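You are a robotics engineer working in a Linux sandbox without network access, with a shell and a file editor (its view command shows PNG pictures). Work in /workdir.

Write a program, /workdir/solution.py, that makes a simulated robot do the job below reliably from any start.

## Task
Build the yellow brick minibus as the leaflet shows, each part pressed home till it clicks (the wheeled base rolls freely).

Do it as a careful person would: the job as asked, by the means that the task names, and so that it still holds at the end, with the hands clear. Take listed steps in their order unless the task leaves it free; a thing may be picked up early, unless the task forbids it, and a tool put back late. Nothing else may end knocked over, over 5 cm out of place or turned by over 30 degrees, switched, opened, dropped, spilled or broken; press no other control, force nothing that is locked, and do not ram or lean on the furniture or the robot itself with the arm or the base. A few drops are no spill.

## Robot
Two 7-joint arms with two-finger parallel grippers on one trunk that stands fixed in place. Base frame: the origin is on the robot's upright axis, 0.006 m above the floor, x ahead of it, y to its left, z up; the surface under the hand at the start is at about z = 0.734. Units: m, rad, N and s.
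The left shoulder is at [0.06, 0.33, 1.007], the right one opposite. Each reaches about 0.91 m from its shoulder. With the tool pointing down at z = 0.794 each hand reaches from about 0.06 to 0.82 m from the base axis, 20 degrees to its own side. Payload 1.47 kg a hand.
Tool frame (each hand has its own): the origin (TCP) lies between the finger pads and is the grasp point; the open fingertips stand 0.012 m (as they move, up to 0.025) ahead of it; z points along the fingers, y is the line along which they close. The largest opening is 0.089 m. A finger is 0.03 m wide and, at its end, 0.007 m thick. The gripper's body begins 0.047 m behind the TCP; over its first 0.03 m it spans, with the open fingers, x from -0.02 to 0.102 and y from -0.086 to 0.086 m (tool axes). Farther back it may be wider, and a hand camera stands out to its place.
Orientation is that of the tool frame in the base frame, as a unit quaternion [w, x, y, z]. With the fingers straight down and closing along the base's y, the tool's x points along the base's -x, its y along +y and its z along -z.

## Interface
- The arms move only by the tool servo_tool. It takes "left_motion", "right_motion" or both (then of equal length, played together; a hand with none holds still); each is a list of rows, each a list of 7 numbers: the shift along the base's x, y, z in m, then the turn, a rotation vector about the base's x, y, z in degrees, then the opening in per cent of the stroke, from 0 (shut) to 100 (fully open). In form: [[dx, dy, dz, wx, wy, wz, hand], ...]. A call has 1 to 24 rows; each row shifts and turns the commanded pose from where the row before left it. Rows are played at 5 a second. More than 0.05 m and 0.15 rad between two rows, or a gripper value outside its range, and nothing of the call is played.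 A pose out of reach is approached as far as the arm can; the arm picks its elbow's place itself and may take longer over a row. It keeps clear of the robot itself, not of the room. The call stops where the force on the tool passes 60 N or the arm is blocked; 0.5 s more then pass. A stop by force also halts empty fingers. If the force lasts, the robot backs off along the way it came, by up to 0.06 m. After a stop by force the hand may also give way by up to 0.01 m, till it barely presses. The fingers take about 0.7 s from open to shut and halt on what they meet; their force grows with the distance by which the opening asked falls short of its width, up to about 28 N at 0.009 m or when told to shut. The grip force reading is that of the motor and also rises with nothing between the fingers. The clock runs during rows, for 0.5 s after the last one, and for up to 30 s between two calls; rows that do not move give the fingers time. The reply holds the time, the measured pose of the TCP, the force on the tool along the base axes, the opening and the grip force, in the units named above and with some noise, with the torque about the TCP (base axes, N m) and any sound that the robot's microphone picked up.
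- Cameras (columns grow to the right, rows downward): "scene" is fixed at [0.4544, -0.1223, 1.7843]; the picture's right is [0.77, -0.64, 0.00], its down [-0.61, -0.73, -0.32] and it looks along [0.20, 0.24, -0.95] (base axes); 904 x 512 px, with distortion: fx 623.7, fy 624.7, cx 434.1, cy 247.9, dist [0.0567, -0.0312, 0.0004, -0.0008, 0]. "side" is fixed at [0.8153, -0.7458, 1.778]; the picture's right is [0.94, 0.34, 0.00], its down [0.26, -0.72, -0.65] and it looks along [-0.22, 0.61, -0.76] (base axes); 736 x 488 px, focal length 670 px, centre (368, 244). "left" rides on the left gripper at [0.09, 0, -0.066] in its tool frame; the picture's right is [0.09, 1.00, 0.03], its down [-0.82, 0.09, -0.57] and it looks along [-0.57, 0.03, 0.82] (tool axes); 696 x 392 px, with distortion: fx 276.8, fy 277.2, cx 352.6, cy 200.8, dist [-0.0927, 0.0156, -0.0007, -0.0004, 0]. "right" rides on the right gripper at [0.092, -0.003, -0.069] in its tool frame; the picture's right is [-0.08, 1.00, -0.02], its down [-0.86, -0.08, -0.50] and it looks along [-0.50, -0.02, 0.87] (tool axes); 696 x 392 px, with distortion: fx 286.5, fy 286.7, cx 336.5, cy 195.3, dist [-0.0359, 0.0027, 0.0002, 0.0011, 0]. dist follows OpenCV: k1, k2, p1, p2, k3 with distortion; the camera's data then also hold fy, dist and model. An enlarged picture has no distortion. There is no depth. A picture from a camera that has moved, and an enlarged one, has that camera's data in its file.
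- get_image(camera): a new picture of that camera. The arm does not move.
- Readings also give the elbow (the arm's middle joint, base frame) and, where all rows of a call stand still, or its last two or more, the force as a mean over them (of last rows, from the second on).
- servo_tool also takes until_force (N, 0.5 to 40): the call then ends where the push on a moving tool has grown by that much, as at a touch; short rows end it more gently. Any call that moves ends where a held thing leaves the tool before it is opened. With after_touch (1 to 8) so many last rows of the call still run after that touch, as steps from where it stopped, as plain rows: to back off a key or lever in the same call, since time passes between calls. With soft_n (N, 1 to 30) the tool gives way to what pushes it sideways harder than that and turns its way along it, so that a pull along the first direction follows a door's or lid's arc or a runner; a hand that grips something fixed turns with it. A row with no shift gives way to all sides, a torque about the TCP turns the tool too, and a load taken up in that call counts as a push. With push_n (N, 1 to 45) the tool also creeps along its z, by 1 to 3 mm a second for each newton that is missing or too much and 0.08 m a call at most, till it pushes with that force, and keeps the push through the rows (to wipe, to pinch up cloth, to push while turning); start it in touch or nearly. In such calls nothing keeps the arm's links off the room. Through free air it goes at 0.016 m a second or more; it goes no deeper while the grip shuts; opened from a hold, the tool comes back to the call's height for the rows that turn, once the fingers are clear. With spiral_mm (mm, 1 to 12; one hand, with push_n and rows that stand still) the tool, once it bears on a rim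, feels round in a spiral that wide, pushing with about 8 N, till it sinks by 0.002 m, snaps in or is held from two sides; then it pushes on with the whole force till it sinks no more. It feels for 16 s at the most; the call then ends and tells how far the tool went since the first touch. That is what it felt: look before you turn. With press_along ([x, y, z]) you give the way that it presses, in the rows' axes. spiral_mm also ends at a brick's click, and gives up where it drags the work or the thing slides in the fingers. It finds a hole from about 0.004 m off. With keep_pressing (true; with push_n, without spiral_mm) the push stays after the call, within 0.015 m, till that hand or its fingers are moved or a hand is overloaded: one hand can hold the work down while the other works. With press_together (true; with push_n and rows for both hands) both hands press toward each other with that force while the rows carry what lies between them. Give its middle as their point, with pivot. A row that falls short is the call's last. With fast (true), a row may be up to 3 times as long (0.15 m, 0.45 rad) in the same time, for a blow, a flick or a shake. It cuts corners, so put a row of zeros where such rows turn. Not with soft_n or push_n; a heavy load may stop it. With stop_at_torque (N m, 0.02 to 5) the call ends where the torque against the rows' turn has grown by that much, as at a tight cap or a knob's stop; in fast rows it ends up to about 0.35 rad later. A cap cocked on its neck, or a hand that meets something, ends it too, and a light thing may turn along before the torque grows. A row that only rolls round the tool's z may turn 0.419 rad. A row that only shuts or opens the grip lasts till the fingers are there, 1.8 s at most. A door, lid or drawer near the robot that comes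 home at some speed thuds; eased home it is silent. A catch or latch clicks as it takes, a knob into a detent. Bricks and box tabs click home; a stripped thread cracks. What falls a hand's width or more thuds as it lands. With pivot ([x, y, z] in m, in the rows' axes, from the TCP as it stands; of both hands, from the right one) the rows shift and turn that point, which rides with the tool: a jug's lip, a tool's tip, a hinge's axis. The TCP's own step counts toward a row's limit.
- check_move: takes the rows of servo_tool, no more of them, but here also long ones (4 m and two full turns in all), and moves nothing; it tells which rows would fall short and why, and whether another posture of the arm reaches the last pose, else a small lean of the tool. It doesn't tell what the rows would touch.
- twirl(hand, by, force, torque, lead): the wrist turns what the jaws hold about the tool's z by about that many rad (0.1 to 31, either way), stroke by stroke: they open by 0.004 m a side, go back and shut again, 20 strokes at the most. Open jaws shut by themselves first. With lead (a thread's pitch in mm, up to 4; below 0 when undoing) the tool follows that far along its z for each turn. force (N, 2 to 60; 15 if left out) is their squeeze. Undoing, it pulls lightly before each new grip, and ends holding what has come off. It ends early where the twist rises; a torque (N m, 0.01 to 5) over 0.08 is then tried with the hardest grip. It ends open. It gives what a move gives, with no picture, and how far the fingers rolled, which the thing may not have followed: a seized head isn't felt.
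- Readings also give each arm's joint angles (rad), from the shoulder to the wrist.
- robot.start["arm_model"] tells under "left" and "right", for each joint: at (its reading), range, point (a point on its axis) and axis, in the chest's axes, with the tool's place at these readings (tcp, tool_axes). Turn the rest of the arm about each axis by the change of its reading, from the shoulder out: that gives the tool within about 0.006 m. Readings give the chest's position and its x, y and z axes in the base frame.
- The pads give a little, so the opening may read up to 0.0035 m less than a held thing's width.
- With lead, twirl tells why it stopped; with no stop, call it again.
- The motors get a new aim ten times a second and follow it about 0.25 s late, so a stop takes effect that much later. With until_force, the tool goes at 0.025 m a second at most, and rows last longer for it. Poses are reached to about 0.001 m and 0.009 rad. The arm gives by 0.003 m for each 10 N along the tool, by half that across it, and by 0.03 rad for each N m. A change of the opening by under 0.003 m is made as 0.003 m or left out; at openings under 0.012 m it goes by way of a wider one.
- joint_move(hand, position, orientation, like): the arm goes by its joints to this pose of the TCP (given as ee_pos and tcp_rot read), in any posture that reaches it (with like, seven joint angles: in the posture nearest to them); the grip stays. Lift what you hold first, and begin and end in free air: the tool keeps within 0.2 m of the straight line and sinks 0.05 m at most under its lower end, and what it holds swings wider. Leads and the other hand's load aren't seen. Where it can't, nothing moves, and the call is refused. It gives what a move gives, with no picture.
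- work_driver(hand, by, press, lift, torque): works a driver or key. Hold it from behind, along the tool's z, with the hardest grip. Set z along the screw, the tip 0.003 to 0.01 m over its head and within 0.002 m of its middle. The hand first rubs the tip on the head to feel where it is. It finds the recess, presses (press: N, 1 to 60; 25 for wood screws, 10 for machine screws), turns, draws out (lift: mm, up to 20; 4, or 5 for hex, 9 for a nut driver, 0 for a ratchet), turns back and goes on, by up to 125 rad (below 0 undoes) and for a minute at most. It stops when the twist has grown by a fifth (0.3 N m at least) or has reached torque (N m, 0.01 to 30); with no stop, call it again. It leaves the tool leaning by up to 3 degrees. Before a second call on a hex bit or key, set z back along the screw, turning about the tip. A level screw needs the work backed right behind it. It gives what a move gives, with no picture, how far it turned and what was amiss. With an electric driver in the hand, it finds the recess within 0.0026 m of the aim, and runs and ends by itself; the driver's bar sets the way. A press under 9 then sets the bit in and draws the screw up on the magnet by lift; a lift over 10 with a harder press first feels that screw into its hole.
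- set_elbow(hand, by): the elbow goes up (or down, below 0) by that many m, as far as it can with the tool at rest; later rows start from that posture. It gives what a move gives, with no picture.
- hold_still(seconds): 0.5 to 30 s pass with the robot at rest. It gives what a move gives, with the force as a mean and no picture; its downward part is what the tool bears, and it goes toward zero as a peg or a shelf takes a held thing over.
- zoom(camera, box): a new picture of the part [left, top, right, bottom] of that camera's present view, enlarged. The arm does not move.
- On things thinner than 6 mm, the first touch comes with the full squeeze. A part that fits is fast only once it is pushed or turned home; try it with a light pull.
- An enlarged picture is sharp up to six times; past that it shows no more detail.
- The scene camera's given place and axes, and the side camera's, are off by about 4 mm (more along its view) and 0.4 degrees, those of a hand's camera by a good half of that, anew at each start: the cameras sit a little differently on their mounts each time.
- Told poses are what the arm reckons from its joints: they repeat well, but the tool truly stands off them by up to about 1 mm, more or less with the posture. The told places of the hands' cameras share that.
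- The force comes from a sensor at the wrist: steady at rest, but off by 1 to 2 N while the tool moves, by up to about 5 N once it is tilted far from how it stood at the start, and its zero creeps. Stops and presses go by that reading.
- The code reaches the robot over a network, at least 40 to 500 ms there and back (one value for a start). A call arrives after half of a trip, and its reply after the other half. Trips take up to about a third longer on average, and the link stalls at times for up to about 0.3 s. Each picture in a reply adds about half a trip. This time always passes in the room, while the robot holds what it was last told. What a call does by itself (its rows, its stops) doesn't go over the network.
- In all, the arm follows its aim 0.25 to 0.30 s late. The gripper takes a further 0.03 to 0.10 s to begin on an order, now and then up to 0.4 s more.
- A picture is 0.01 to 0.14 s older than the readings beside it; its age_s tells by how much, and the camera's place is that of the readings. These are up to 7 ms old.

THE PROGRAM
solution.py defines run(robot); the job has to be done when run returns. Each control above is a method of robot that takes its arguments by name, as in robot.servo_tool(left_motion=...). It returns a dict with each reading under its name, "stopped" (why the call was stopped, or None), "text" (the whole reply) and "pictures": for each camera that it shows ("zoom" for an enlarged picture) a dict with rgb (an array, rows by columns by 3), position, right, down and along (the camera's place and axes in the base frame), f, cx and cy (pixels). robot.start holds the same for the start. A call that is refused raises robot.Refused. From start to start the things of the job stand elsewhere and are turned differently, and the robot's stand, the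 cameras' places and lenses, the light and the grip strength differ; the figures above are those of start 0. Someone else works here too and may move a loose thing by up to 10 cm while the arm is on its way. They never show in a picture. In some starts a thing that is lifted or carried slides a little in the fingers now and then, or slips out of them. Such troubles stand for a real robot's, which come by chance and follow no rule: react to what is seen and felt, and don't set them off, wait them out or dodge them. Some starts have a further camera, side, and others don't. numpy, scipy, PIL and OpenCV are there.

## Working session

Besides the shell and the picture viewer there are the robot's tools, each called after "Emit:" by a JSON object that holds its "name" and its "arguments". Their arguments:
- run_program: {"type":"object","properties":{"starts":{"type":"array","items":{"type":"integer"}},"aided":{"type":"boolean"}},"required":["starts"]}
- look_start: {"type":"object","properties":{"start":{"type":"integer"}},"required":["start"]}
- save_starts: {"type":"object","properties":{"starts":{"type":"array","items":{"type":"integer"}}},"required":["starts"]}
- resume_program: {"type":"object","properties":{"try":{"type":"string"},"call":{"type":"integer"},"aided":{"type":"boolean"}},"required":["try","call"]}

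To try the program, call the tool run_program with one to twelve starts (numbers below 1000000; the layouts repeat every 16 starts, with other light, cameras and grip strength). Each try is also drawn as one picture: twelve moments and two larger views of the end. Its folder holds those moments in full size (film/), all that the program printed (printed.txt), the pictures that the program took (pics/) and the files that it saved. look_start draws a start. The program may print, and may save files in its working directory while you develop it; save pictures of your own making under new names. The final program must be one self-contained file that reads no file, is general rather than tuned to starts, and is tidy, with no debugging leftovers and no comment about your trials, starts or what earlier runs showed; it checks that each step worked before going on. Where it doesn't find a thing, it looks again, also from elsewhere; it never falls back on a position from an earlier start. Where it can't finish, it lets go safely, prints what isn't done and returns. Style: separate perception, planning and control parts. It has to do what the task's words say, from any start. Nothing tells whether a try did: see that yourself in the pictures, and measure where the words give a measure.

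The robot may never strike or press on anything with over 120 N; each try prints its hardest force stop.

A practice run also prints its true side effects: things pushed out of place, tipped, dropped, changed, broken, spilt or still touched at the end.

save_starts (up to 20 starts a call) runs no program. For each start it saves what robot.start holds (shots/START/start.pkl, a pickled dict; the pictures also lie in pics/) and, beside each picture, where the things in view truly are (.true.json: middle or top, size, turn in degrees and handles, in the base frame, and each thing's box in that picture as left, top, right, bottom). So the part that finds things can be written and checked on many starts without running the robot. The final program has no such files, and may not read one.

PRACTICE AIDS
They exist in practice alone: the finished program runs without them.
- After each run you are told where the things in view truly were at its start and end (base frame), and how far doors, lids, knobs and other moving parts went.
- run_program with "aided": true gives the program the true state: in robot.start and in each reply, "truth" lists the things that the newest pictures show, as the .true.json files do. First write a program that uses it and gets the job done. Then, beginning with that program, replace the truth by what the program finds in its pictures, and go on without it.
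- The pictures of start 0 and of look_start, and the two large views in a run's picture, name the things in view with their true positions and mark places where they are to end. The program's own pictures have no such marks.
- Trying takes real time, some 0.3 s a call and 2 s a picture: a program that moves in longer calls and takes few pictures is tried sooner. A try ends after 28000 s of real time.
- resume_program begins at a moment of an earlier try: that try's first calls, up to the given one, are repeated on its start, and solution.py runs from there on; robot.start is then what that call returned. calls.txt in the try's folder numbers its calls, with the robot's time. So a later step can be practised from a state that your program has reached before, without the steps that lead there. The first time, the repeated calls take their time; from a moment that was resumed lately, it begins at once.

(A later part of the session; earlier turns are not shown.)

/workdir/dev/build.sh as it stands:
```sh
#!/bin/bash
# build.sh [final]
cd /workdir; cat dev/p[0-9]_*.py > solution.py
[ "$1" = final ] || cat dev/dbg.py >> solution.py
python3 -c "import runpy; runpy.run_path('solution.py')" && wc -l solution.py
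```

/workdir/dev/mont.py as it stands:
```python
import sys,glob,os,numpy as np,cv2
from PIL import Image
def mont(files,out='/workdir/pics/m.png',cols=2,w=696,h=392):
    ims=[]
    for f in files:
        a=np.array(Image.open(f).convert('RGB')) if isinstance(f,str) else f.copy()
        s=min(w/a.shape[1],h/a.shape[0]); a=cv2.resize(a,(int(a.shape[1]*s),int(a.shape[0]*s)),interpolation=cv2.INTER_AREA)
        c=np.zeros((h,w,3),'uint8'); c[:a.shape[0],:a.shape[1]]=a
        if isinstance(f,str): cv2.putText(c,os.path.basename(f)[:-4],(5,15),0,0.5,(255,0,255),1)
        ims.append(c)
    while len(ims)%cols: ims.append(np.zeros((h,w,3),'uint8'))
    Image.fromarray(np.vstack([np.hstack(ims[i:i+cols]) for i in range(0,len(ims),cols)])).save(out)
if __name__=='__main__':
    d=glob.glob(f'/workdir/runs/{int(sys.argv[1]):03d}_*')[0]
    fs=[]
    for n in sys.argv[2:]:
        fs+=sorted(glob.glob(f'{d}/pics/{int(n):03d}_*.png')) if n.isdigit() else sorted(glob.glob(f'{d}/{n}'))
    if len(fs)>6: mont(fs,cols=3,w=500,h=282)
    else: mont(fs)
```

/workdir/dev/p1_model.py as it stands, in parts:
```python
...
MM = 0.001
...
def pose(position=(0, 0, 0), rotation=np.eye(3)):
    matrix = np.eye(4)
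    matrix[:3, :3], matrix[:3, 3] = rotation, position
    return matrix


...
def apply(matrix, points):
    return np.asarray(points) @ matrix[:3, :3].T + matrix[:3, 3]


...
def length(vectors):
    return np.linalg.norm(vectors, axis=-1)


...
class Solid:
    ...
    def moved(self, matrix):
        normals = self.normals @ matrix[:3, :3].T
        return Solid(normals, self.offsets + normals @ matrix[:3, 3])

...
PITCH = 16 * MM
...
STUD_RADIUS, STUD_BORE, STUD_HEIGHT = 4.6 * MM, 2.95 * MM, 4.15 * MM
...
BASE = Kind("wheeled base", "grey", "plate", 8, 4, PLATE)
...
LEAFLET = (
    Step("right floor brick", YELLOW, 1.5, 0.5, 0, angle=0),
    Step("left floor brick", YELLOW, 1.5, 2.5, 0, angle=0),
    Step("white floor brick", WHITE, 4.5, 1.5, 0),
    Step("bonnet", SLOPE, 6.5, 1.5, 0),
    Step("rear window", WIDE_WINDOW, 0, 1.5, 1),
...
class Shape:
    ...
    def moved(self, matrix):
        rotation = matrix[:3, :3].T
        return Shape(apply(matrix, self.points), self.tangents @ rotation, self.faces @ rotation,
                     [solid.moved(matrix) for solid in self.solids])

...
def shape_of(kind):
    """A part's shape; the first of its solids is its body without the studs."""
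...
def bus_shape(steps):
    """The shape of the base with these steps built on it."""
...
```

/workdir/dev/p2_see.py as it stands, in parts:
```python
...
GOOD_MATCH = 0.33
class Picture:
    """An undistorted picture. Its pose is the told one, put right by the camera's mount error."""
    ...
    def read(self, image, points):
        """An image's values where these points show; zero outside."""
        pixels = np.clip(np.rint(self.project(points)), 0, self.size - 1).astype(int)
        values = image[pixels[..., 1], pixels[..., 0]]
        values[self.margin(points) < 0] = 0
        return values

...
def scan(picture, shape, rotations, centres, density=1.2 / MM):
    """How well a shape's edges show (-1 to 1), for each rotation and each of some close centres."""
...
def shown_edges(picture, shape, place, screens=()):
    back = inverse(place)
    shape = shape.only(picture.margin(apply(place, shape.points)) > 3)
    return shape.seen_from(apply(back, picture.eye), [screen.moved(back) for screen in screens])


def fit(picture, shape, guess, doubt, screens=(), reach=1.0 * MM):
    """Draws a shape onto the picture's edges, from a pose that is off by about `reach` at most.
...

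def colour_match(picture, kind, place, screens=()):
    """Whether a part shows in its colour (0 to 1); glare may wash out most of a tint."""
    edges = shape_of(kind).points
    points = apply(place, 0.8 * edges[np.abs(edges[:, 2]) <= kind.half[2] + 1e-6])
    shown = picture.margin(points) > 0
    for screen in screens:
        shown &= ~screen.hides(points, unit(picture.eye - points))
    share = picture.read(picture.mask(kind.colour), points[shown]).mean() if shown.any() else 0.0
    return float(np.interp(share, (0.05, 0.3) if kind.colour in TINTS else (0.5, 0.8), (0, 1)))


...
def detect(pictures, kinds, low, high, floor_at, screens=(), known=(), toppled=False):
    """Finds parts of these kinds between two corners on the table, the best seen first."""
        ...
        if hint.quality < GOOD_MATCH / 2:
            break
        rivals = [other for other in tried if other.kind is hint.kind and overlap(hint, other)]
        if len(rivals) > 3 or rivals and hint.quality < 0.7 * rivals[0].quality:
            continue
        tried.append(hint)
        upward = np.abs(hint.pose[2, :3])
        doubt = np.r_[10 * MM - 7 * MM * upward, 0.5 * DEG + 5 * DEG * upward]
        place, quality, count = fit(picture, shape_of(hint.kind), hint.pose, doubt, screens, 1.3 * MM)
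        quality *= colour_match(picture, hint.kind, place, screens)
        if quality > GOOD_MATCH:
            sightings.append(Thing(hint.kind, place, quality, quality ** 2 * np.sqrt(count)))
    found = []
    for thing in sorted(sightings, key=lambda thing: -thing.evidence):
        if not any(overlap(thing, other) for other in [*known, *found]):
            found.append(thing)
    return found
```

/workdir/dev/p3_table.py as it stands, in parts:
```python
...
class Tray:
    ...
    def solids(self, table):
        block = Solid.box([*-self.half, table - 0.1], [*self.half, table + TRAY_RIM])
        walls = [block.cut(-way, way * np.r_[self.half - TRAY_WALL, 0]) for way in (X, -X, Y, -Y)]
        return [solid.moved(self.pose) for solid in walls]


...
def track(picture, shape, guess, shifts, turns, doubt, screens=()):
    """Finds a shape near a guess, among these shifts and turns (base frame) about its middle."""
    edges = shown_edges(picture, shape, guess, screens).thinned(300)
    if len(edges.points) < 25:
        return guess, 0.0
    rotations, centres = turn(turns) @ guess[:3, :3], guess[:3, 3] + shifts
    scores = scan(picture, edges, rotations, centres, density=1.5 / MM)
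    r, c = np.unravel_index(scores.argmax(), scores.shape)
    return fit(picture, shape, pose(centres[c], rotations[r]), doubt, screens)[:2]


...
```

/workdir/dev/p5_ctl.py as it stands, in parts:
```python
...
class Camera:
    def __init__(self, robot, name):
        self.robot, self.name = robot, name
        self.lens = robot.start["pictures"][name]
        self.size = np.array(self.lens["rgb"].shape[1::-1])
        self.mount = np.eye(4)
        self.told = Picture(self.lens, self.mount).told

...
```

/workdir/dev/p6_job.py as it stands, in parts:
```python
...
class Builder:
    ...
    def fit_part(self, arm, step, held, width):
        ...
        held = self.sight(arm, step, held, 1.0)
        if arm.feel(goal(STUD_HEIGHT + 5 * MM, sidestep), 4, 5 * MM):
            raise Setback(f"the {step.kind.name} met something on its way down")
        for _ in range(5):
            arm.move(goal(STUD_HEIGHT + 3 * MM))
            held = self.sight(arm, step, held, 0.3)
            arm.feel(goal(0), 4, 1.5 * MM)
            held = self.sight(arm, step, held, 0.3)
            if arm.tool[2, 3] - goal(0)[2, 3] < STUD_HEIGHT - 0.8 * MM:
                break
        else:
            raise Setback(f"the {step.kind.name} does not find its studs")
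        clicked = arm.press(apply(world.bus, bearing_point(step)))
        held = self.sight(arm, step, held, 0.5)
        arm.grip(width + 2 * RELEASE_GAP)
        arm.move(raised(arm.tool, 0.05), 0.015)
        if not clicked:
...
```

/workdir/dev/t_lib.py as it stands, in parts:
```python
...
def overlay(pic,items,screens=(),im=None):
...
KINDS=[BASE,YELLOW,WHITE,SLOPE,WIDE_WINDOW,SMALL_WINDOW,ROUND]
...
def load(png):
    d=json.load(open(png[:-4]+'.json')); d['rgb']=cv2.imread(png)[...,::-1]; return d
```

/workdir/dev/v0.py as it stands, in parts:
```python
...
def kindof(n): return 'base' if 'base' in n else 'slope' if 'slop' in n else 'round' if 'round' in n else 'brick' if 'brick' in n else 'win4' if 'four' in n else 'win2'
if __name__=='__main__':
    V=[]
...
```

Emit:
{"name": "run_program", "arguments": {"starts": [20], "aided": true}}

```text
start 20: the program ran to its end; ended at 144 s after 86 calls; force stops 0; side effects: minibus is still touched; picture: runs/015_start20/film.png
truly, at the start (base frame, m): dark grey wheeled base middle [0.631, 0.089, 0.761], turned -11.0 degrees; yellow two-by-four brick middle [0.633, 0.468, 0.758], turned -63.0 degrees; yellow two-by-four brick middle [0.732, -0.26, 0.758], turned 156.0 degrees; white two-by-four brick middle [0.7, -0.084, 0.758], turned 124.0 degrees; yellow two-by-four sloped brick middle [0.664, 0.285, 0.758], turned -144.0 degrees; blue one-by-four window frame middle [0.719, 0.454, 0.768], turned -73.0 degrees; blue one-by-two window frame middle [0.703, 0.337, 0.768], turned -97.0 degrees; blue one-by-two window frame middle [0.643, -0.211, 0.768], turned 132.0 degrees; blue one-by-four window frame middle [0.631, 0.38, 0.768], turned 93.0 degrees; yellow two-by-four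 brick middle [0.567, 0.355, 0.758], turned 110.0 degrees; white two-by-four brick middle [0.561, 0.443, 0.758], turned 115.0 degrees; yellow two-by-four brick middle [0.778, -0.137, 0.758], turned 135.0 degrees; orange round brick middle [0.665, -0.152, 0.758], turned -132.0 degrees; toy wheel middle [0.591, 0.138, 0.757], turned to 0.0 degrees (shut 0.0, open 360.0); left brick tray middle [0.678, 0.376, 0.751], turned -81.0 degrees; toy wheel middle [0.576, 0.059, 0.757], turned to 0.0 degrees (shut 0.0, open 360.0)
truly, at the end (base frame, m): dark grey wheeled base middle [0.495, -0.003, 0.761], turned -90.0 degrees; yellow two-by-four brick middle [0.511, -0.035, 0.79], turned -90.0 degrees; yellow two-by-four brick middle [0.732, -0.26, 0.758], turned 156.0 degrees; white two-by-four brick middle [0.7, -0.084, 0.758], turned 124.0 degrees; yellow two-by-four sloped brick middle [0.664, 0.285, 0.758], turned -144.0 degrees; blue one-by-four window frame middle [0.719, 0.454, 0.768], turned -73.0 degrees; blue one-by-two window frame middle [0.703, 0.337, 0.768], turned -97.0 degrees; blue one-by-two window frame middle [0.643, -0.211, 0.768], turned 132.0 degrees; blue one-by-four window frame middle [0.631, 0.38, 0.768], turned 93.0 degrees; yellow two-by-four brick middle [0.567, 0.355, 0.758], turned 110.0 degrees; white two-by-four brick middle [0.561, 0.443, 0.758], turned 115.0 degrees; yellow two-by-four brick middle [0.778, -0.137, 0.758], turned 135.0 degrees; orange round brick middle [0.665, -0.152, 0.758], turned -132.0 degrees; toy wheel middle [0.535, -0.052, 0.757], turned to -5.1 degrees (shut 0.0, open 360.0); toy wheel middle [0.455, -0.052, 0.757], turned to -10.0 degrees (shut 0.0, open 360.0); toy wheel middle [0.535, 0.046, 0.757], turned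 to 0.1 degrees (shut 0.0, open 360.0)
truly, parts that move: toy wheel turns from 0 (shut) to 360 (open) degrees: 0 at the start, 0 to 0 on the way, 0 at the end; toy wheel turns from 0 (shut) to 360 (open) degrees: 0 at the start, 0 to 0 on the way, 0 at the end; toy wheel turns from 0 (shut) to 360 (open) degrees: 0 at the start, 0 to 0 on the way, 0 at the end; toy wheel turns from 0 (shut) to 360 (open) degrees: 0 at the start, 0 to 0 on the way, 0 at the end; toy wheel turns from 0 (shut) to 360 (open) degrees: -1.4 at the start, -1.4 to -1.4 on the way, -1.4 at the end; toy wheel turns from 0 (shut) to 360 (open) degrees: 1.8 at the start, 1.8 to 1.8 on the way, 1.8 at the end; toy wheel turns from 0 (shut) to 360 (open) degrees: -1.6 at the start, -1.6 to -1.6 on the way, -1.6 at the end; toy wheel turns from 0 (shut) to 360 (open) degrees: -1.6 at the start, -1.6 to -1.6 on the way, -1.6 at the end
```

```bash
cd /workdir && wc -l dev/p*.py; sed 's/  */ /g' runs/015_start20/printed.txt | cut -c1-250
```

```text
  321 dev/p1_model.py
  233 dev/p2_see.py
  121 dev/p3_table.py
  259 dev/p4_plan.py
  162 dev/p5_ctl.py
  251 dev/p6_job.py
 1347 total
 9 8 detect ['wheeled b 0.68', 'yellow br 0.76', 'yellow br 0.76', 'yellow br 0.72', 'wide wind 0.73', 'wide wind 0.72', 'yellow br 0.69', 'yellow sl 0.73', 'white bri 0.66', 'white bri 0.67', 'small win 0.74', 'orange ro 0.73', 'small win 0.65']
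 9 8 pick left cost 0.3 direct True w 64 open 82 at [639.4 89.7 766.2] h169.3 t0.0 grasp [ 0. 0. 12.] h180.0 t0.0
 11 28 detect ['wheeled b 0.49']
 11 28 pick left cost 0.1 direct True w 64 open 82 at [613.9 94.4 770.2] h169.9 t0.0 grasp [ 0. 0. 12.] h180.0 t0.0
 13 30 detect ['wheeled b 0.67']
 13 30 pick left cost 0.1 direct True w 64 open 82 at [629.5 91.8 770.7] h169.7 t0.0 grasp [ 0. 0. 12.] h180.0 t0.0
 17 39 took w 63.5 err [ 0.75 0.18 -1.05][-0.33 0.14 0.16] F [-0.6 -2.3 2.1]
 33 72 mount [ 1.55 -2.41 -0.25][0. 0.13 0.4 ] base [495.4 -3.5 769.8] h89.7 t0.0 misfit 0.49 5
 45 96 mount [-1.29 0.6 1.58][ 0.25 0.05 -0.07] base [494.9 -3.5 769.7] h89.9 t0.0 misfit 0.4 5
 55 101 detect ['yellow br 0.77', 'yellow br 0.75', 'yellow br 0.73', 'yellow br 0.70', 'wide wind 0.72', 'wide wind 0.72', 'yellow sl 0.74', 'white bri 0.68', 'white bri 0.65', 'small win 0.73', 'orange ro 0.73', 'small win 0.66']
 55 101 STEP 0 right floor brick
 55 101 pick left cost 0.9 direct True w 32 open 50 at [632.1 472.4 756.6] h117.5 t0.0 grasp [ 0. 0. 21.5] h180.0 t0.0
 57 111 detect ['white bri 0.75', 'yellow br 0.75', 'wide wind 0.77', 'wide wind 0.71', 'yellow br 0.52']
 57 111 pick left cost 0.9 direct True w 32 open 50 at [633.3 468.9 756.8] h117.4 t0.0 grasp [ 0. 0. 21.5] h180.0 t0.0
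 61 119 took w 31.6 err [ 0.16 0.26 -0.56][ 0.04 -0.16 -0.19] F [-0.4 -0.7 0.3]
 64 125 sight q 0.65 0.68 off [-0.68 0.37 26.08][-0.19 0.15 -0.14] dheld [0.39 1.12 0.13][0.15 0.22 0.14] bus [495.3 -3.5 769.7] h89.8 t0.2 F [-0.3 -0.4 0.1]
 67 128 sight q 0.62 0.69 off [0.49 0.07 7.75][ 0.22 -0.16 0.48] dheld [ 0.29 -0.76 -0.6 ][-0.18 -0.05 -0.08] bus [495.6 -3.7 769.9] h89.8 t0.2 F [-0.3 -0.4 0.3]
 69 130 sight q 0.64 0.70 off [-0.29 -0.05 3.58][ 0.02 0.05 -0.03] dheld [0.02 0.26 0.26][-0.04 -0.1 -0.01] bus [495.5 -4.2 769.6] h89.8 t0.3 F [-0.5 -0.3 0.3]
 71 131 sight q 0.64 0.52 off [-0.54 -0.14 4.02][-0.23 -0.56 -0.34] dheld [-0.34 -0.19 -0.06][ 0.12 -0.05 -0.02] bus [495. -3.4 772.4] h90.1 t0.7 F [-0.5 -0.3 -0.7]
 73 133 sight q 0.65 0.69 off [-0.29 -0.02 3.59][ 0.14 0.47 -0.02] dheld [-0.26 -0.27 -0.03][-0. 0.08 -0.12] bus [496.1 -2.8 769.8] h89.8 t0.3 F [-0.2 -0.4 0.1]
 75 134 sight q 0.64 0.44 off [-0.49 -0.14 5.35][-0.96 -1.28 0.27] dheld [-0.11 -0.2 -0.36][ 0.07 -0.06 0.06] bus [495.6 -2.5 771.2] h89.7 t1.6 F [-0.1 -0.4 -0.7]
 77 137 sight q 0.66 0.71 off [-0.08 0.03 3.71][ 0.85 1.24 -0.12] dheld [0.54 0.47 0.36][-0.05 0.04 -0.03] bus [495.1 -3.3 769.7] h90.0 t0.3 F [-0.5 -0.3 0.3]
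 79 138 sight q 0.62 0.70 off [1.36 0.59 7.57][-0.25 0.12 0.05] dheld [-0.25 0.22 -0.02][-0.09 0.04 0.12] bus [496.3 -3.4 769.7] h89.9 t0.2 F [-0.3 -0.1 0. ]
 81 140 sight q 0.63 0.68 off [-0.29 -0.06 3.6 ][ 0.42 -0.06 -0.06] dheld [ 0.16 -0.33 0.09][ 0.04 -0. 0.03] bus [496. -3.3 769.6] h89.9 t0.3 F [-0.4 -0.5 0.3]
 83 141 sight q 0.65 0.67 off [-0.31 -0.04 3.63][ 0.41 -0.05 -0.02] dheld [-0.51 0.05 -0.24][-0.09 -0.01 -0.02] bus [495. -2.4 772.3] h89.9 t0.9 F [-0.2 -0.2 -0.8]
 85 143 sight q 0.66 0.68 off [-0.27 -0.05 3.61][-0.69 -0.12 -0.03] dheld [0.42 0.15 0.17][ 0.17 0.05 -0. ] bus [495.5 -2.2 769.8] h89.9 t0.3 F [-1.2 -0.3 1.1]
 85 143 SETBACK the yellow brick does not find its studs
Traceback (most recent call last):
 File "solution.py", line 1405, in run
 try: _run(rec)
 ~~~~^^^^^
 File "solution.py", line 1345, in run
 builder.build(step)
 ~~~~~~~~~~~~~^^^^^^
 File "solution.py", line 1378, in w
 r = f(*a, **k)
 File "solution.py", line 1334, in build
 return self.fit_part(arm, step, held, pick.grasp.width)
 ~~~~~~~~~~~~~^^^^^^^^^^^^^^^^^^^^^^^^^^^^^^^^^^^
 File "solution.py", line 1317, in fit_part
 raise Setback(f"the {step.kind.name} does not find its studs")
<run_path>.Setback: the yellow brick does not find its studs

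real 199 cpu 26
 
```

```bash
cd /workdir && cat > dev/ov.py <<'EOF'
"""ov.py RUN[_startN] n n ... [-r raw]: overlays of logged fits -> pics/m.png"""
from t_lib import *
def rundir(a): 
    p=a.split(':'); return sorted(glob.glob(f'/workdir/runs/{int(p[0]):03d}_start{p[1] if len(p)>1 else "*"}'))[0]
def getlog(d):
    start,log,fits=pickle.load(open(d+'/log.pkl','rb'))
    files=[f for f in sorted(glob.glob(d+'/pics/*.png'),key=lambda f:int(f.split('/')[-1].split('_')[0])) if not f.split('/')[-1].startswith('000')]
    ns=[i+1 for i,(n,k,r) in enumerate(log) if isinstance(r,dict) and r.get('pictures')]
    return start,log,fits,dict(zip(ns,files))
def getpic(files,fits,n):
    p=Picture(load(files[n]),np.eye(4))
    for m,P,items in fits:
        if m==n: p.pose=P; p.eye=P[:3,3]
    return p
if __name__=='__main__':
    d=rundir(sys.argv[1]); start,log,fits,files=getlog(d); out=[]; K={k.name:k for k in KINDS}
    for n in [int(a) for a in sys.argv[2:] if a.isdigit()]:
        p=getpic(files,fits,n); its=[]
        for m,P,items in fits:
            if m==n and '-r' not in sys.argv: its+=[(shape_of(K[k]) if isinstance(k,str) else bus_shape(tuple(LEAFLET[i] for i in k)),T,f'{q:.2f}') for k,T,q in items]
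        im=p.rgb.astype('uint8').copy()
        for it in its: overlay(p,[it],[o[0].solids[0].moved(o[1]) for o in its if o is not it and o[0] is not it[0]],im)
        cv2.putText(im,str(n),(5,18),0,0.6,(0,255,255),2); out.append(im)
    if len(out)>4: mont(out,cols=3,w=580,h=327)
    else: mont(out,cols=min(2,len(out)))
EOF
cat > dev/pr.sh <<'EOF'
#!/bin/bash
# pr.sh RUN START
sed 's/  */ /g; s/\[ /[/g; s/ \]/]/g' /workdir/runs/$(printf %03d $1)_start${2:-*}/printed.txt | cut -c1-230
EOF
chmod +x dev/pr.sh; python3 dev/ov.py 15 11 57 64 67 69 71
```

```text
(no output)
```

View /workdir/pics/m.png

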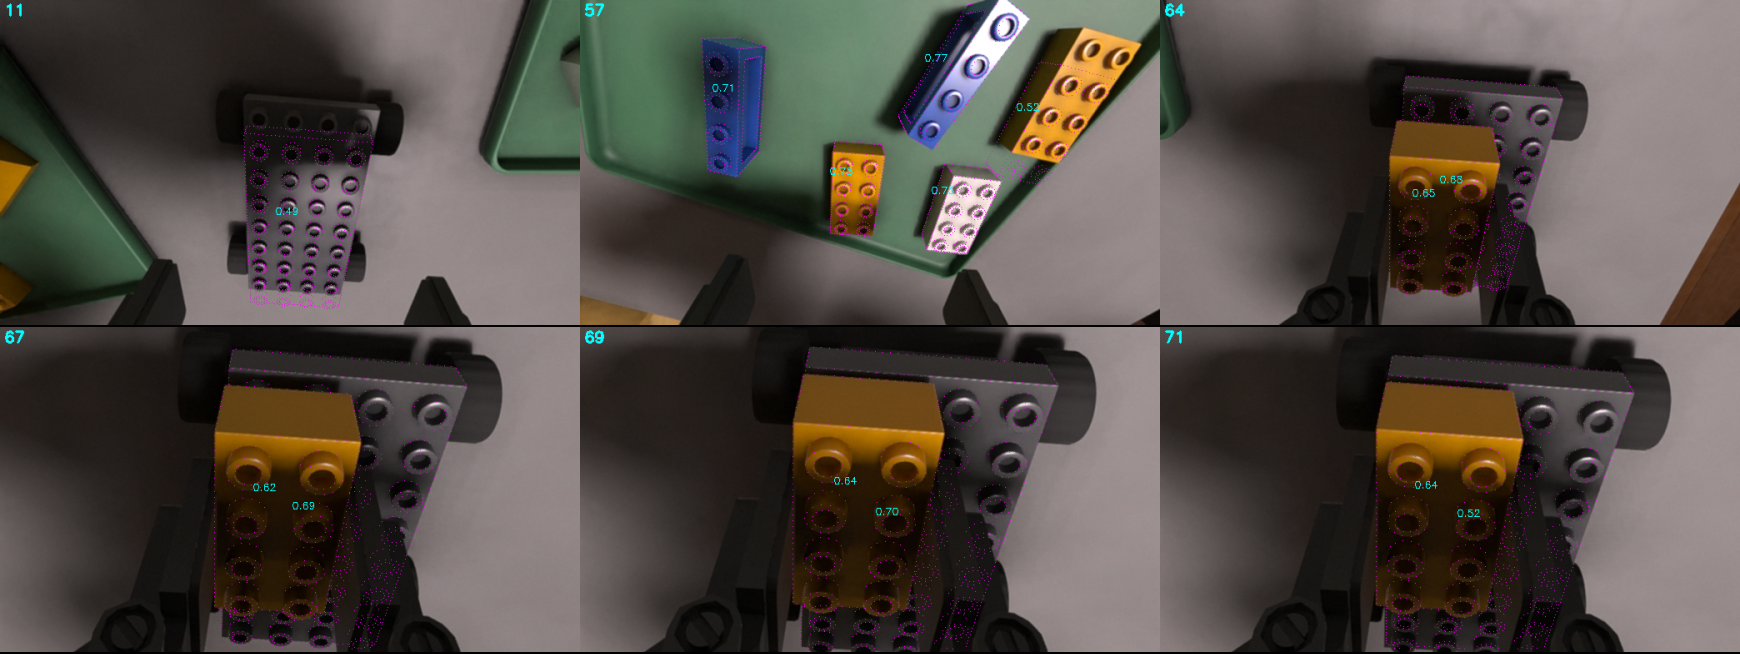

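```bash
cd /workdir && python3 - <<'EOF'
s=open('dev/p2_see.py').read()
s=s.replace('''def colour_match(''','''def fit_firmly(picture, shape, guess, doubt, screens=()):
    """Fits till the pose settles, and makes sure that it is not a whole stud off."""
    best = fit(picture, shape, guess, doubt, screens, 1.3 * MM)
    for _ in range(3):
        place, quality, _ = best
        if quality < 0.7 * GOOD_MATCH:
            break
        hops = apply(place, PITCH * np.array([0 * X, X, -X, Y, -Y]))
        scores = scan(picture, shown_edges(picture, shape, place, screens), place[None, :3, :3], hops)[0]
        scores[0] *= 0.9 if length(place[:3, 3] - guess[:3, 3]) < 1.5 * MM else 1.0
        hop = hops[scores.argmax()]
        if length(hop - guess[:3, 3]) < 1.5 * MM:
            break
        guess = pose(hop, place[:3, :3])
        other = fit(picture, shape, guess, doubt, screens)
        if other[1] <= quality:
            break
        best = other
    return best


def colour_match(''')
s=s.replace("fit(picture, shape_of(hint.kind), hint.pose, doubt, screens, 1.3 * MM)","fit_firmly(picture, shape_of(hint.kind), hint.pose, doubt, screens)")
open('dev/p2_see.py','w').write(s)
s=open('dev/p3_table.py').read()
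s=s.replace("return fit(picture, shape, pose(centres[c]","return fit_firmly(picture, shape, pose(centres[c]")
open('dev/p3_table.py','w').write(s)
s=open('dev/p6_job.py').read()
s=s.replace("< STUD_HEIGHT - 0.8 * MM","< STUD_HEIGHT")
open('dev/p6_job.py','w').write(s)
EOF
cat > /tmp/t.py <<'EOF'
import sys; sys.path.insert(0,'/workdir/dev')
from ov import *
start,log,fits,files=getlog(rundir('15'))
p=getpic(files,fits,11); c=np.array([.6394,.0897])
print([(t.position,t.quality) for t in detect([p],[BASE],c-.105,c+.105,lambda p:.738)])
EOF
python3 /tmp/t.py; bash dev/build.sh
```

```text
[(array([0.63 , 0.092, 0.771]), 0.6994925741214078)]
1431 solution.py
```

Emit:
{"name": "run_program", "arguments": {"starts": [20], "aided": true}}

```text
start 20: the program ran to its end; ended at 287 s after 181 calls; force stops 0; side effects: minibus is still touched; picture: runs/016_start20/film.png
truly, at the start (base frame, m): dark grey wheeled base middle [0.631, 0.089, 0.761], turned -11.0 degrees; yellow two-by-four brick middle [0.633, 0.468, 0.758], turned -63.0 degrees; yellow two-by-four brick middle [0.732, -0.26, 0.758], turned 156.0 degrees; white two-by-four brick middle [0.7, -0.084, 0.758], turned 124.0 degrees; yellow two-by-four sloped brick middle [0.664, 0.285, 0.758], turned -144.0 degrees; blue one-by-four window frame middle [0.719, 0.454, 0.768], turned -73.0 degrees; blue one-by-two window frame middle [0.703, 0.337, 0.768], turned -97.0 degrees; blue one-by-two window frame middle [0.643, -0.211, 0.768], turned 132.0 degrees; blue one-by-four window frame middle [0.631, 0.38, 0.768], turned 93.0 degrees; yellow two-by-four brick middle [0.567, 0.355, 0.758], turned 110.0 degrees; white two-by-four brick middle [0.561, 0.443, 0.758], turned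 115.0 degrees; yellow two-by-four brick middle [0.778, -0.137, 0.758], turned 135.0 degrees; orange round brick middle [0.665, -0.152, 0.758], turned -132.0 degrees; toy wheel middle [0.591, 0.138, 0.757], turned to 0.0 degrees (shut 0.0, open 360.0); left brick tray middle [0.678, 0.376, 0.751], turned -81.0 degrees; toy wheel middle [0.576, 0.059, 0.757], turned to 0.0 degrees (shut 0.0, open 360.0)
truly, at the end (base frame, m): dark grey wheeled base middle [0.494, 0.011, 0.806], turned -88.0 degrees; yellow two-by-four brick middle [0.511, -0.017, 0.776], turned -88.0 degrees; yellow two-by-four brick middle [0.479, -0.017, 0.776], turned 91.0 degrees; white two-by-four brick middle [0.7, -0.084, 0.758], turned 124.0 degrees; yellow two-by-four sloped brick middle [0.495, -0.011, 0.856], turned 92.0 degrees; blue one-by-four window frame middle [0.719, 0.454, 0.768], turned -73.0 degrees; blue one-by-two window frame middle [0.703, 0.337, 0.768], turned -97.0 degrees; blue one-by-two window frame middle [0.643, -0.211, 0.768], turned 132.0 degrees; blue one-by-four window frame middle [0.495, -0.063, 0.78], turned 0.0 degrees; yellow two-by-four brick middle [0.567, 0.355, 0.758], turned 110.0 degrees; white two-by-four brick middle [0.495, -0.014, 0.824], turned -178.0 degrees; yellow two-by-four brick middle [0.778, -0.137, 0.758], turned 135.0 degrees; orange round brick middle [0.665, -0.152, 0.758], turned -132.0 degrees; toy wheel middle [0.454, 0.01, 0.757], turned to -338.4 degrees (shut 0.0, open 360.0); toy wheel middle [0.535, 0.013, 0.757], turned to -334.5 degrees (shut 0.0, open 360.0); toy wheel middle [0.454, 0.017, 0.855], turned to -9.1 degrees (shut 0.0, open 360.0)
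truly, parts that move: toy wheel turns from 0 (shut) to 360 (open) degrees: 0 at the start, 0 to 0 on the way, 0 at the end; toy wheel turns from 0 (shut) to 360 (open) degrees: 0 at the start, 0 to 0 on the way, 0 at the end; toy wheel turns from 0 (shut) to 360 (open) degrees: 0 at the start, 0 to 0 on the way, 0 at the end; toy wheel turns from 0 (shut) to 360 (open) degrees: 0 at the start, 0 to 0 on the way, 0 at the end; toy wheel turns from 0 (shut) to 360 (open) degrees: -3 at the start, -3 to -3 on the way, -3 at the end; toy wheel turns from 0 (shut) to 360 (open) degrees: 0.9 at the start, 0.9 to 0.9 on the way, 0.9 at the end; toy wheel turns from 0 (shut) to 360 (open) degrees: -0.6 at the start, -0.6 to -0.6 on the way, -0.6 at the end; toy wheel turns from 0 (shut) to 360 (open) degrees: -3.3 at the start, -3.3 to -3.3 on the way, -3.3 at the end
```

```bash
cd /workdir && dev/pr.sh 16 | sed -n '/STEP 0/,/SETBACK/p' | grep -v 'detect\|pick' 
```

```text
 53 97 STEP 0 right floor brick
 59 117 took w 31.6 err [-0.23 -0.56 -0.38][0.02 -0.41 0.23] F [-0.1 -0.5 0.1]
 62 123 sight q 0.63 0.67 off [0.1 0.44 25.76][0.04 0.27 -0.34] dheld [-0.24 -0.57 0.08][0.18 0.09 0.59] bus [496. -1.2 769.7] h89.8 t0.2 F [-0.3 -0.5 0.3]
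 65 126 sight q 0.62 0.69 off [-0.48 -0.56 7.84][0.07 -0.49 0.12] dheld [0.26 0.27 -0.05][-0.15 -0.09 -0.07] bus [495.9 -1.3 769.8] h89.9 t0.4 F [-0.1 -0.3 0.2]
 67 128 sight q 0.65 0.67 off [-0.28 -0.01 3.6][-0.1 0.2 -0.02] dheld [0.02 -0.32 -0.32][-0.12 0.05 -0.02] bus [496.3 -2. 769.9] h89.9 t0.3 F [-0.3 -0.5 0.9]
 68 129 press [-0.2 -0.3 -4. 0. -0. 0.] [0.1 -1.4 0. 0.1 -0.1 0.] [-2.1 -0.3 6.2] [0.1 0.03 0.07]
 69 130 press [-1.4 1.2 -4. 0. 0. 0.1] [-0.5 -1. -0.1 -0.2 -0.3 -0.] [-1.1 -0.4 11.1] [0.12 0.01 0.06]
 70 131 press [-0.2 0.8 -4. 0.3 0.3 0.1] [-0.2 -1.8 -0.3 0.1 -0.2 0.] [-2.1 -0.4 14.9] [0.04 0.03 0.06]
 71 132 press [-1.1 1.6 -4. -0. 0.2 0.1] [0. -1.3 -0.5 -0.2 -0. -0.] [-2.6 -0.2 20.3] [0.08 0.04 0.05]
 72 132 ! ['heard: click'] None
 72 132 press [-1.6 1.2 -4. 0.2 -0. 0.] [-0.1 0.2 -3.3 -0.2 -0.2 -0.1] [-1. -0.2 21.4] [0.03 0.11 0.04]
 73 134 press [4.2 -4.2 16.7 -0.7 -0.6 -0.3] [-0.1 0.5 -3.1 -0. 0.2 0.] [0.4 -0.5 0.2] [0.04 -0.12 0.01]
 74 134 sight q 0.64 0.69 off [-0.37 -0.13 0.45][-0.27 0.12 -0.05] dheld [0.43 0.14 0.26][-0.06 -0.27 0.09] bus [495.8 -1.6 769.9] h89.9 t0.2 F [0.4 -0.5 0.2]
 76 137 STEP 1 left floor brick
 84 156 took w 63.5 err [-0.56 0.26 -0.05][-0.44 0.26 0.02] F [0. 0.7 -0.4]
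 87 160 sight q 0.72 0.68 off [0.07 2.82 34.46][0.27 -0.28 0.18] dheld [-0.77 0.4 0.06][-0.03 0.01 0.09] bus [495.6 -1.8 769.9] h90.1 t0.2 F [-0.5 0.3 -0.1]
 90 164 sight q 0.64 0.72 off [-0.18 0.04 6.95][-0.17 0.19 0.12] dheld [-0.08 0.1 0.39][-0.1 -0.1 -0.05] bus [495.7 -1.7 769.8] h90.1 t0.2 F [-0.1 0.3 -0.5]
 92 166 sight q 0.65 0.72 off [-0.04 0.21 3.2][-0.16 0.2 0.07] dheld [-0.31 -0.08 -0.37][-0.02 0.02 -0.03] bus [495.7 -1.1 769.6] h90.2 t0.2 F [0.1 0.1 -0.5]
 93 167 press [0.1 0.1 -4. 0. -0. -0.] [-0.4 0.6 0.2 0.1 -0.1 0.1] [-2.1 0.3 6.3] [-0.06 0.02 -0.03]
 94 168 press [-0.9 -0.4 -4. -0.2 0.1 -0.1] [0.2 2.1 -0.1 0.1 0.1 -0.1] [-3.7 0.3 12.8] [-0.04 0.04 0.09]
 95 169 press [-2.4 -1.9 -4. -0.2 -0.1 0.2] [-0.5 0.6 -0.3 0.2 -0.3 0.] [-2.1 0.2 16.4] [-0.02 0.01 0.04]
 96 170 press [-0.8 -0.5 -4. -0.2 0.4 0.] [-0.4 0.6 -3.3 0. -0.6 0.1] [-1.3 0.5 18.8] [-0.09 -0.02 -0.13]
 97 171 ! ['heard: click'] None
 97 171 press [-0.4 -0.3 -4. -0.1 0.6 -0.2] [0.1 1.3 -3.4 -0. 0.3 -0.1] [-1.7 0.6 23.7] [-0.05 0.01 0.13]
 98 172 press [4.5 4.4 16.6 0.6 -0.7 0.] [0.1 0.1 -3.4 -0. 0.3 -0.1] [-0.2 0.4 1.3] [-0.11 0.12 -0.01]
 99 172 sight q 0.61 0.74 off [-0. 0.36 -0.28][0.32 -0.09 -0.07] dheld [-0.02 -0.28 -0.18][0.3 -0.17 0.] bus [495.7 -0.6 769.8] h90.2 t0.2 F [-0.2 0.4 1.3]
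101 175 STEP 2 white floor brick
109 192 took w 63.5 err [0.18 -0.44 -1.02][-0.24 0.53 0.26] F [-0.2 0.3 0.1]
112 199 sight q 0.60 0.61 off [3.13 1.89 35.4][0.14 -0.25 -0.44] dheld [-0.28 -0.38 1.01][0.19 0.17 0.46] bus [495.9 -0.8 769.6] h90.1 t0.1 F [-0.4 0.2 -0.1]
115 202 sight q 0.57 0.64 off [0.07 0.11 7.66][-0.31 -0.04 0.02] dheld [-0.03 0.13 -0.27][0.01 0.05 0.02] bus [495.9 -0.9 769.7] h90.1 t0.1 F [-0.1 0.4 0.2]
117 204 sight q 0.55 0.67 off [-0.56 0.02 3.07][0.41 0.2 -0.2] dheld [0.24 -0.36 0.22][-0.05 -0.03 0.07] bus [495.6 -1.2 769.7] h90.3 t0.0 F [0. 0. 0.3]
118 206 press [0. 0. -4. -0. -0.1 0.] [-0.1 -0.7 -0.1 -0.2 -0.1 -0.1] [-2.1 -0.1 6.4] [-0.02 0. 0.04]
119 206 press [-1.2 0.6 -4. 0.3 0. 0.1] [-0.3 -1.1 -0.4 -0.2 -0.5 -0.1] [-2.9 -0.2 12.6] [-0.02 0.1 0.05]
120 207 press [-1.4 1. -4. 0.2 0.5 0.1] [-0.1 -1.5 -0.5 0. -0.3 0.1] [-1.9 0.2 16.1] [-0.14 0.03 -0.19]
121 208 press [-1. 1.6 -4. -0. 0.3 -0.2] [-0.2 -0.5 -1.1 -0.5 -0.3 -0.] [-2.3 0.1 22.1] [-0.15 0.09 -0.03]
122 209 ! ['heard: click'] None
122 209 press [-1.2 0.6 -4. 0.5 0.3 -0.] [-0.1 -0.3 -4.2 0.1 -0.1 -0.] [-1.2 -0.1 23.5] [-0.11 0.12 0.05]
123 210 press [4.7 -4.1 15.8 -0.9 -1.2 -0.1] [-0.5 0.6 -4. 0.2 -0.1 0.1] [0.7 0.1 0.5] [-0.07 -0.01 0.04]
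124 210 sight q 0.53 0.62 off [-0.63 -0. -0.33][0.05 0.1 -0.08] dheld [-0.3 0.19 -0.72][-0.19 -0.1 -0.02] bus [495.4 -0.7 769.7] h90.3 t0.1 F [0.7 0.1 0.5]
126 214 STEP 3 bonnet
132 225 took w 63.5 err [0.01 0.38 -0.33][0.07 -0.22 0.13] F [-0.2 0.2 0.5]
135 231 sight q 0.71 0.71 off [3.22 1.15 35.31][-0.39 0.17 -0.26] dheld [-0.23 0.3 0.11][0.2 0.24 0.25] bus [495.3 -0.5 769.9] h90.3 t0.1 F [-0.2 0.2 0.4]
138 235 sight q 0.57 0.79 off [0.33 -0.31 7.57][0.31 -0.17 0.56] dheld [0.56 0.15 0.14][-0.21 -0.27 -0.16] bus [495.3 -0.7 769.7] h90.3 t0.1 F [-0.3 0.1 0.2]
140 237 sight q 0.60 0.80 off [-0.03 -0.2 3.39][-0.21 -0.1 -0.47] dheld [0.09 -0.37 0.01][0.44 0.16 0.53] bus [495.5 -1.1 769.7] h90.1 t0.1 F [-0.2 0.1 0.3]
141 238 press [-0.1 0.1 -4. -0. -0. -0.1] [-0.1 -0.4 -0.2 -0.3 -0.2 -0.] [-1.6 0.1 7.3] [-0.07 0.07 0.01]
142 239 press [-0.9 0.5 -4. 0.3 0.2 0.] [0.2 -1.9 -0.3 -0.2 -0.2 -0.] [-3.3 0.3 13.8] [-0.15 0. 0.02]
143 240 press [-2.2 2.1 -4. 0.2 0.2 0.] [0. -0.5 -0.4 -0.3 -0.5 -0.] [-1.1 0.1 18.4] [-0.14 0.07 0.02]
144 241 ! ['heard: click'] None
144 241 press [-0.7 0.6 -4. 0.3 0.5 0.] [0.2 0.1 -3.7 -0.1 0.1 0.] [-0.5 -0.1 20.] [-0.07 0.14 -0.03]
145 242 press [4. -3.1 12.3 -0.9 -0.8 -0.] [0.3 0.9 -3.6 -0.1 0.1 0.] [0.1 -0.2 0.] [0.07 -0.08 -0.01]
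146 242 sight q 0.59 0.61 off [-16.06 -0.02 -0.01][-0.03 0.13 -0.08] dheld [15.82 0.42 -0.51][-0.09 0.57 -0.39] bus [495.6 -0.3 770.2] h90.1 t0.3 F [0.1 -0.2 0.]
148 245 STEP 4 rear window
154 258 took w 63.5 err [0.25 -0.38 -0.48][0.34 0.01 0.31] F [-0.2 0.1 0.3]
157 264 sight q 0.74 0.72 off [0.29 0.03 15.82][0.3 0.71 -0.18] dheld [-0.12 -0.19 0.27][0.12 0.53 0.45] bus [495.5 -0.8 770.] h90.2 t0.3 F [-0.2 0.2 0.2]
160 266 sight q 0.73 0.77 off [-0. -0.54 8.19][-0.12 -0.4 -0.09] dheld [0.21 0.22 -0.1][-0.11 0.01 -0.1] bus [495.5 -0.7 769.8] h90.2 t0.3 F [-0.2 0.2 0.3]
162 268 sight q 0.75 0.81 off [0.45 0.04 2.53][-0.02 0.15 -0.11] dheld [0.11 -0.07 0.12][0.17 -0.02 0.03] bus [495.6 -1.9 769.7] h90.2 t0.3 F [-0.6 0.1 0.9]
163 270 press [-0.4 0.1 -4. -0. -0.1 -0.] [-0.1 -0.5 0. -0.2 -0.3 -0.] [-1.1 0.1 6.1] [-0.01 -0.03 0.01]
164 270 press [-0.6 0.6 -4. 0.2 0.3 0.] [-0.6 0.4 -4.5 -0.1 -0.2 -0.] [2. -0.3 4.4] [0.03 0.04 -0.03]
165 271 press [1.8 -0.6 -4. 0.1 0.3 -0.] [0.2 -0.7 -6.5 0.5 0. 0.] [-3. 0.2 8.9] [0.17 0.07 0.11]
166 272 press [-2. 0.8 -4. -0.3 -0. 0.1] [0.2 -0.3 -9.6 0.1 0.1 0.2] [0.2 -0.2 7.8] [0.17 0.02 -0.07]
167 273 press [-0.1 0.2 -4. 0.1 -0.1 -0.2] [-1.4 1.6 -19.6 -0. 0.2 0.] [1.1 0. 1.1] [0. -0.05 -0.06]
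168 275 press [2.1 -1.6 -4. 0. -0.2 -0.1] [0.5 0.3 -23.6 0.1 0.2 0.2] [-2.2 0.3 1.] [-0.02 -0.03 0.07]
169 277 press [-1.8 -0.1 -4. -0.1 -0.3 -0.1] [-1.9 -0.8 -27.6 -0.2 -0.2 -0.3] [-0.1 0.1 0.6] [-0.01 -0.04 -0.01]
170 277 press [1.8 0.9 -4. 0.2 0.2 0.3] [0.1 0.2 -31.7 0.3 0. 0.2] [-0.4 -0.2 0.2] [0.02 -0.01 0.]
171 278 press [-0.3 -0.3 -4. -0.3 -0. -0.2] [0.3 -0.2 -35.8 0.2 -0.1 0.2] [-0.4 0.4 0.3] [-0.05 -0.05 -0.01]
172 279 press [-0.5 0.4 -4. -0.3 0. -0.3] [0.2 -0.5 -35.8 0. -0.2 -0.2] [-0.5 0.2 6.5] [0.3 0.02 0.03]
173 280 press [-0.5 0.6 -4. 0.3 0.2 0.3] [0.1 -0.5 -36.4 0.7 0.1 0.2] [0.6 0.1 11.3] [0.55 0.3 -0.08]
174 281 press [0.3 0.6 -4. -0.3 0.2 -0.2] [0.3 -1.6 -36.5 0.7 0.1 0.2] [-1.8 0.1 16.1] [0.8 0.04 0.1]
175 282 press [-1.4 1.7 -4. -0. -0.1 -0.2] [0.3 -0.9 -36.5 0.8 -0.2 -0.3] [-1. 0.1 22.2] [1.09 0.4 -0.02]
176 283 press [-0.9 1. -4. 0.1 0.5 0.3] [0.4 -0.7 -37. 1.1 0. 0.2] [-1.7 0. 27.9] [1.38 0.26 0.08]
177 284 press [-1.4 0.7 -4. 0.1 0.2 -0.1] [0.1 -0.2 -37.5 1.5 0. 0.2] [-0.2 0.1 33.1] [1.64 0.36 0.07]
178 285 press [-0.2 0.3 -4. -0. 0.3 -0.1] [0.1 -1.1 -37.8 2. 0.2 0.2] [0. 0.2 36.8] [1.85 0.4 0.03]
179 286 press [4.3 -6.2 26.2 2.4 -1.1 0.6] [-0.6 -0.8 -38.2 1.9 -0.2 0.2] [-0.1 0. 0.2] [0.01 -0.02 -0.01]
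180 286 SETBACK the wide window does not show in the hand
```

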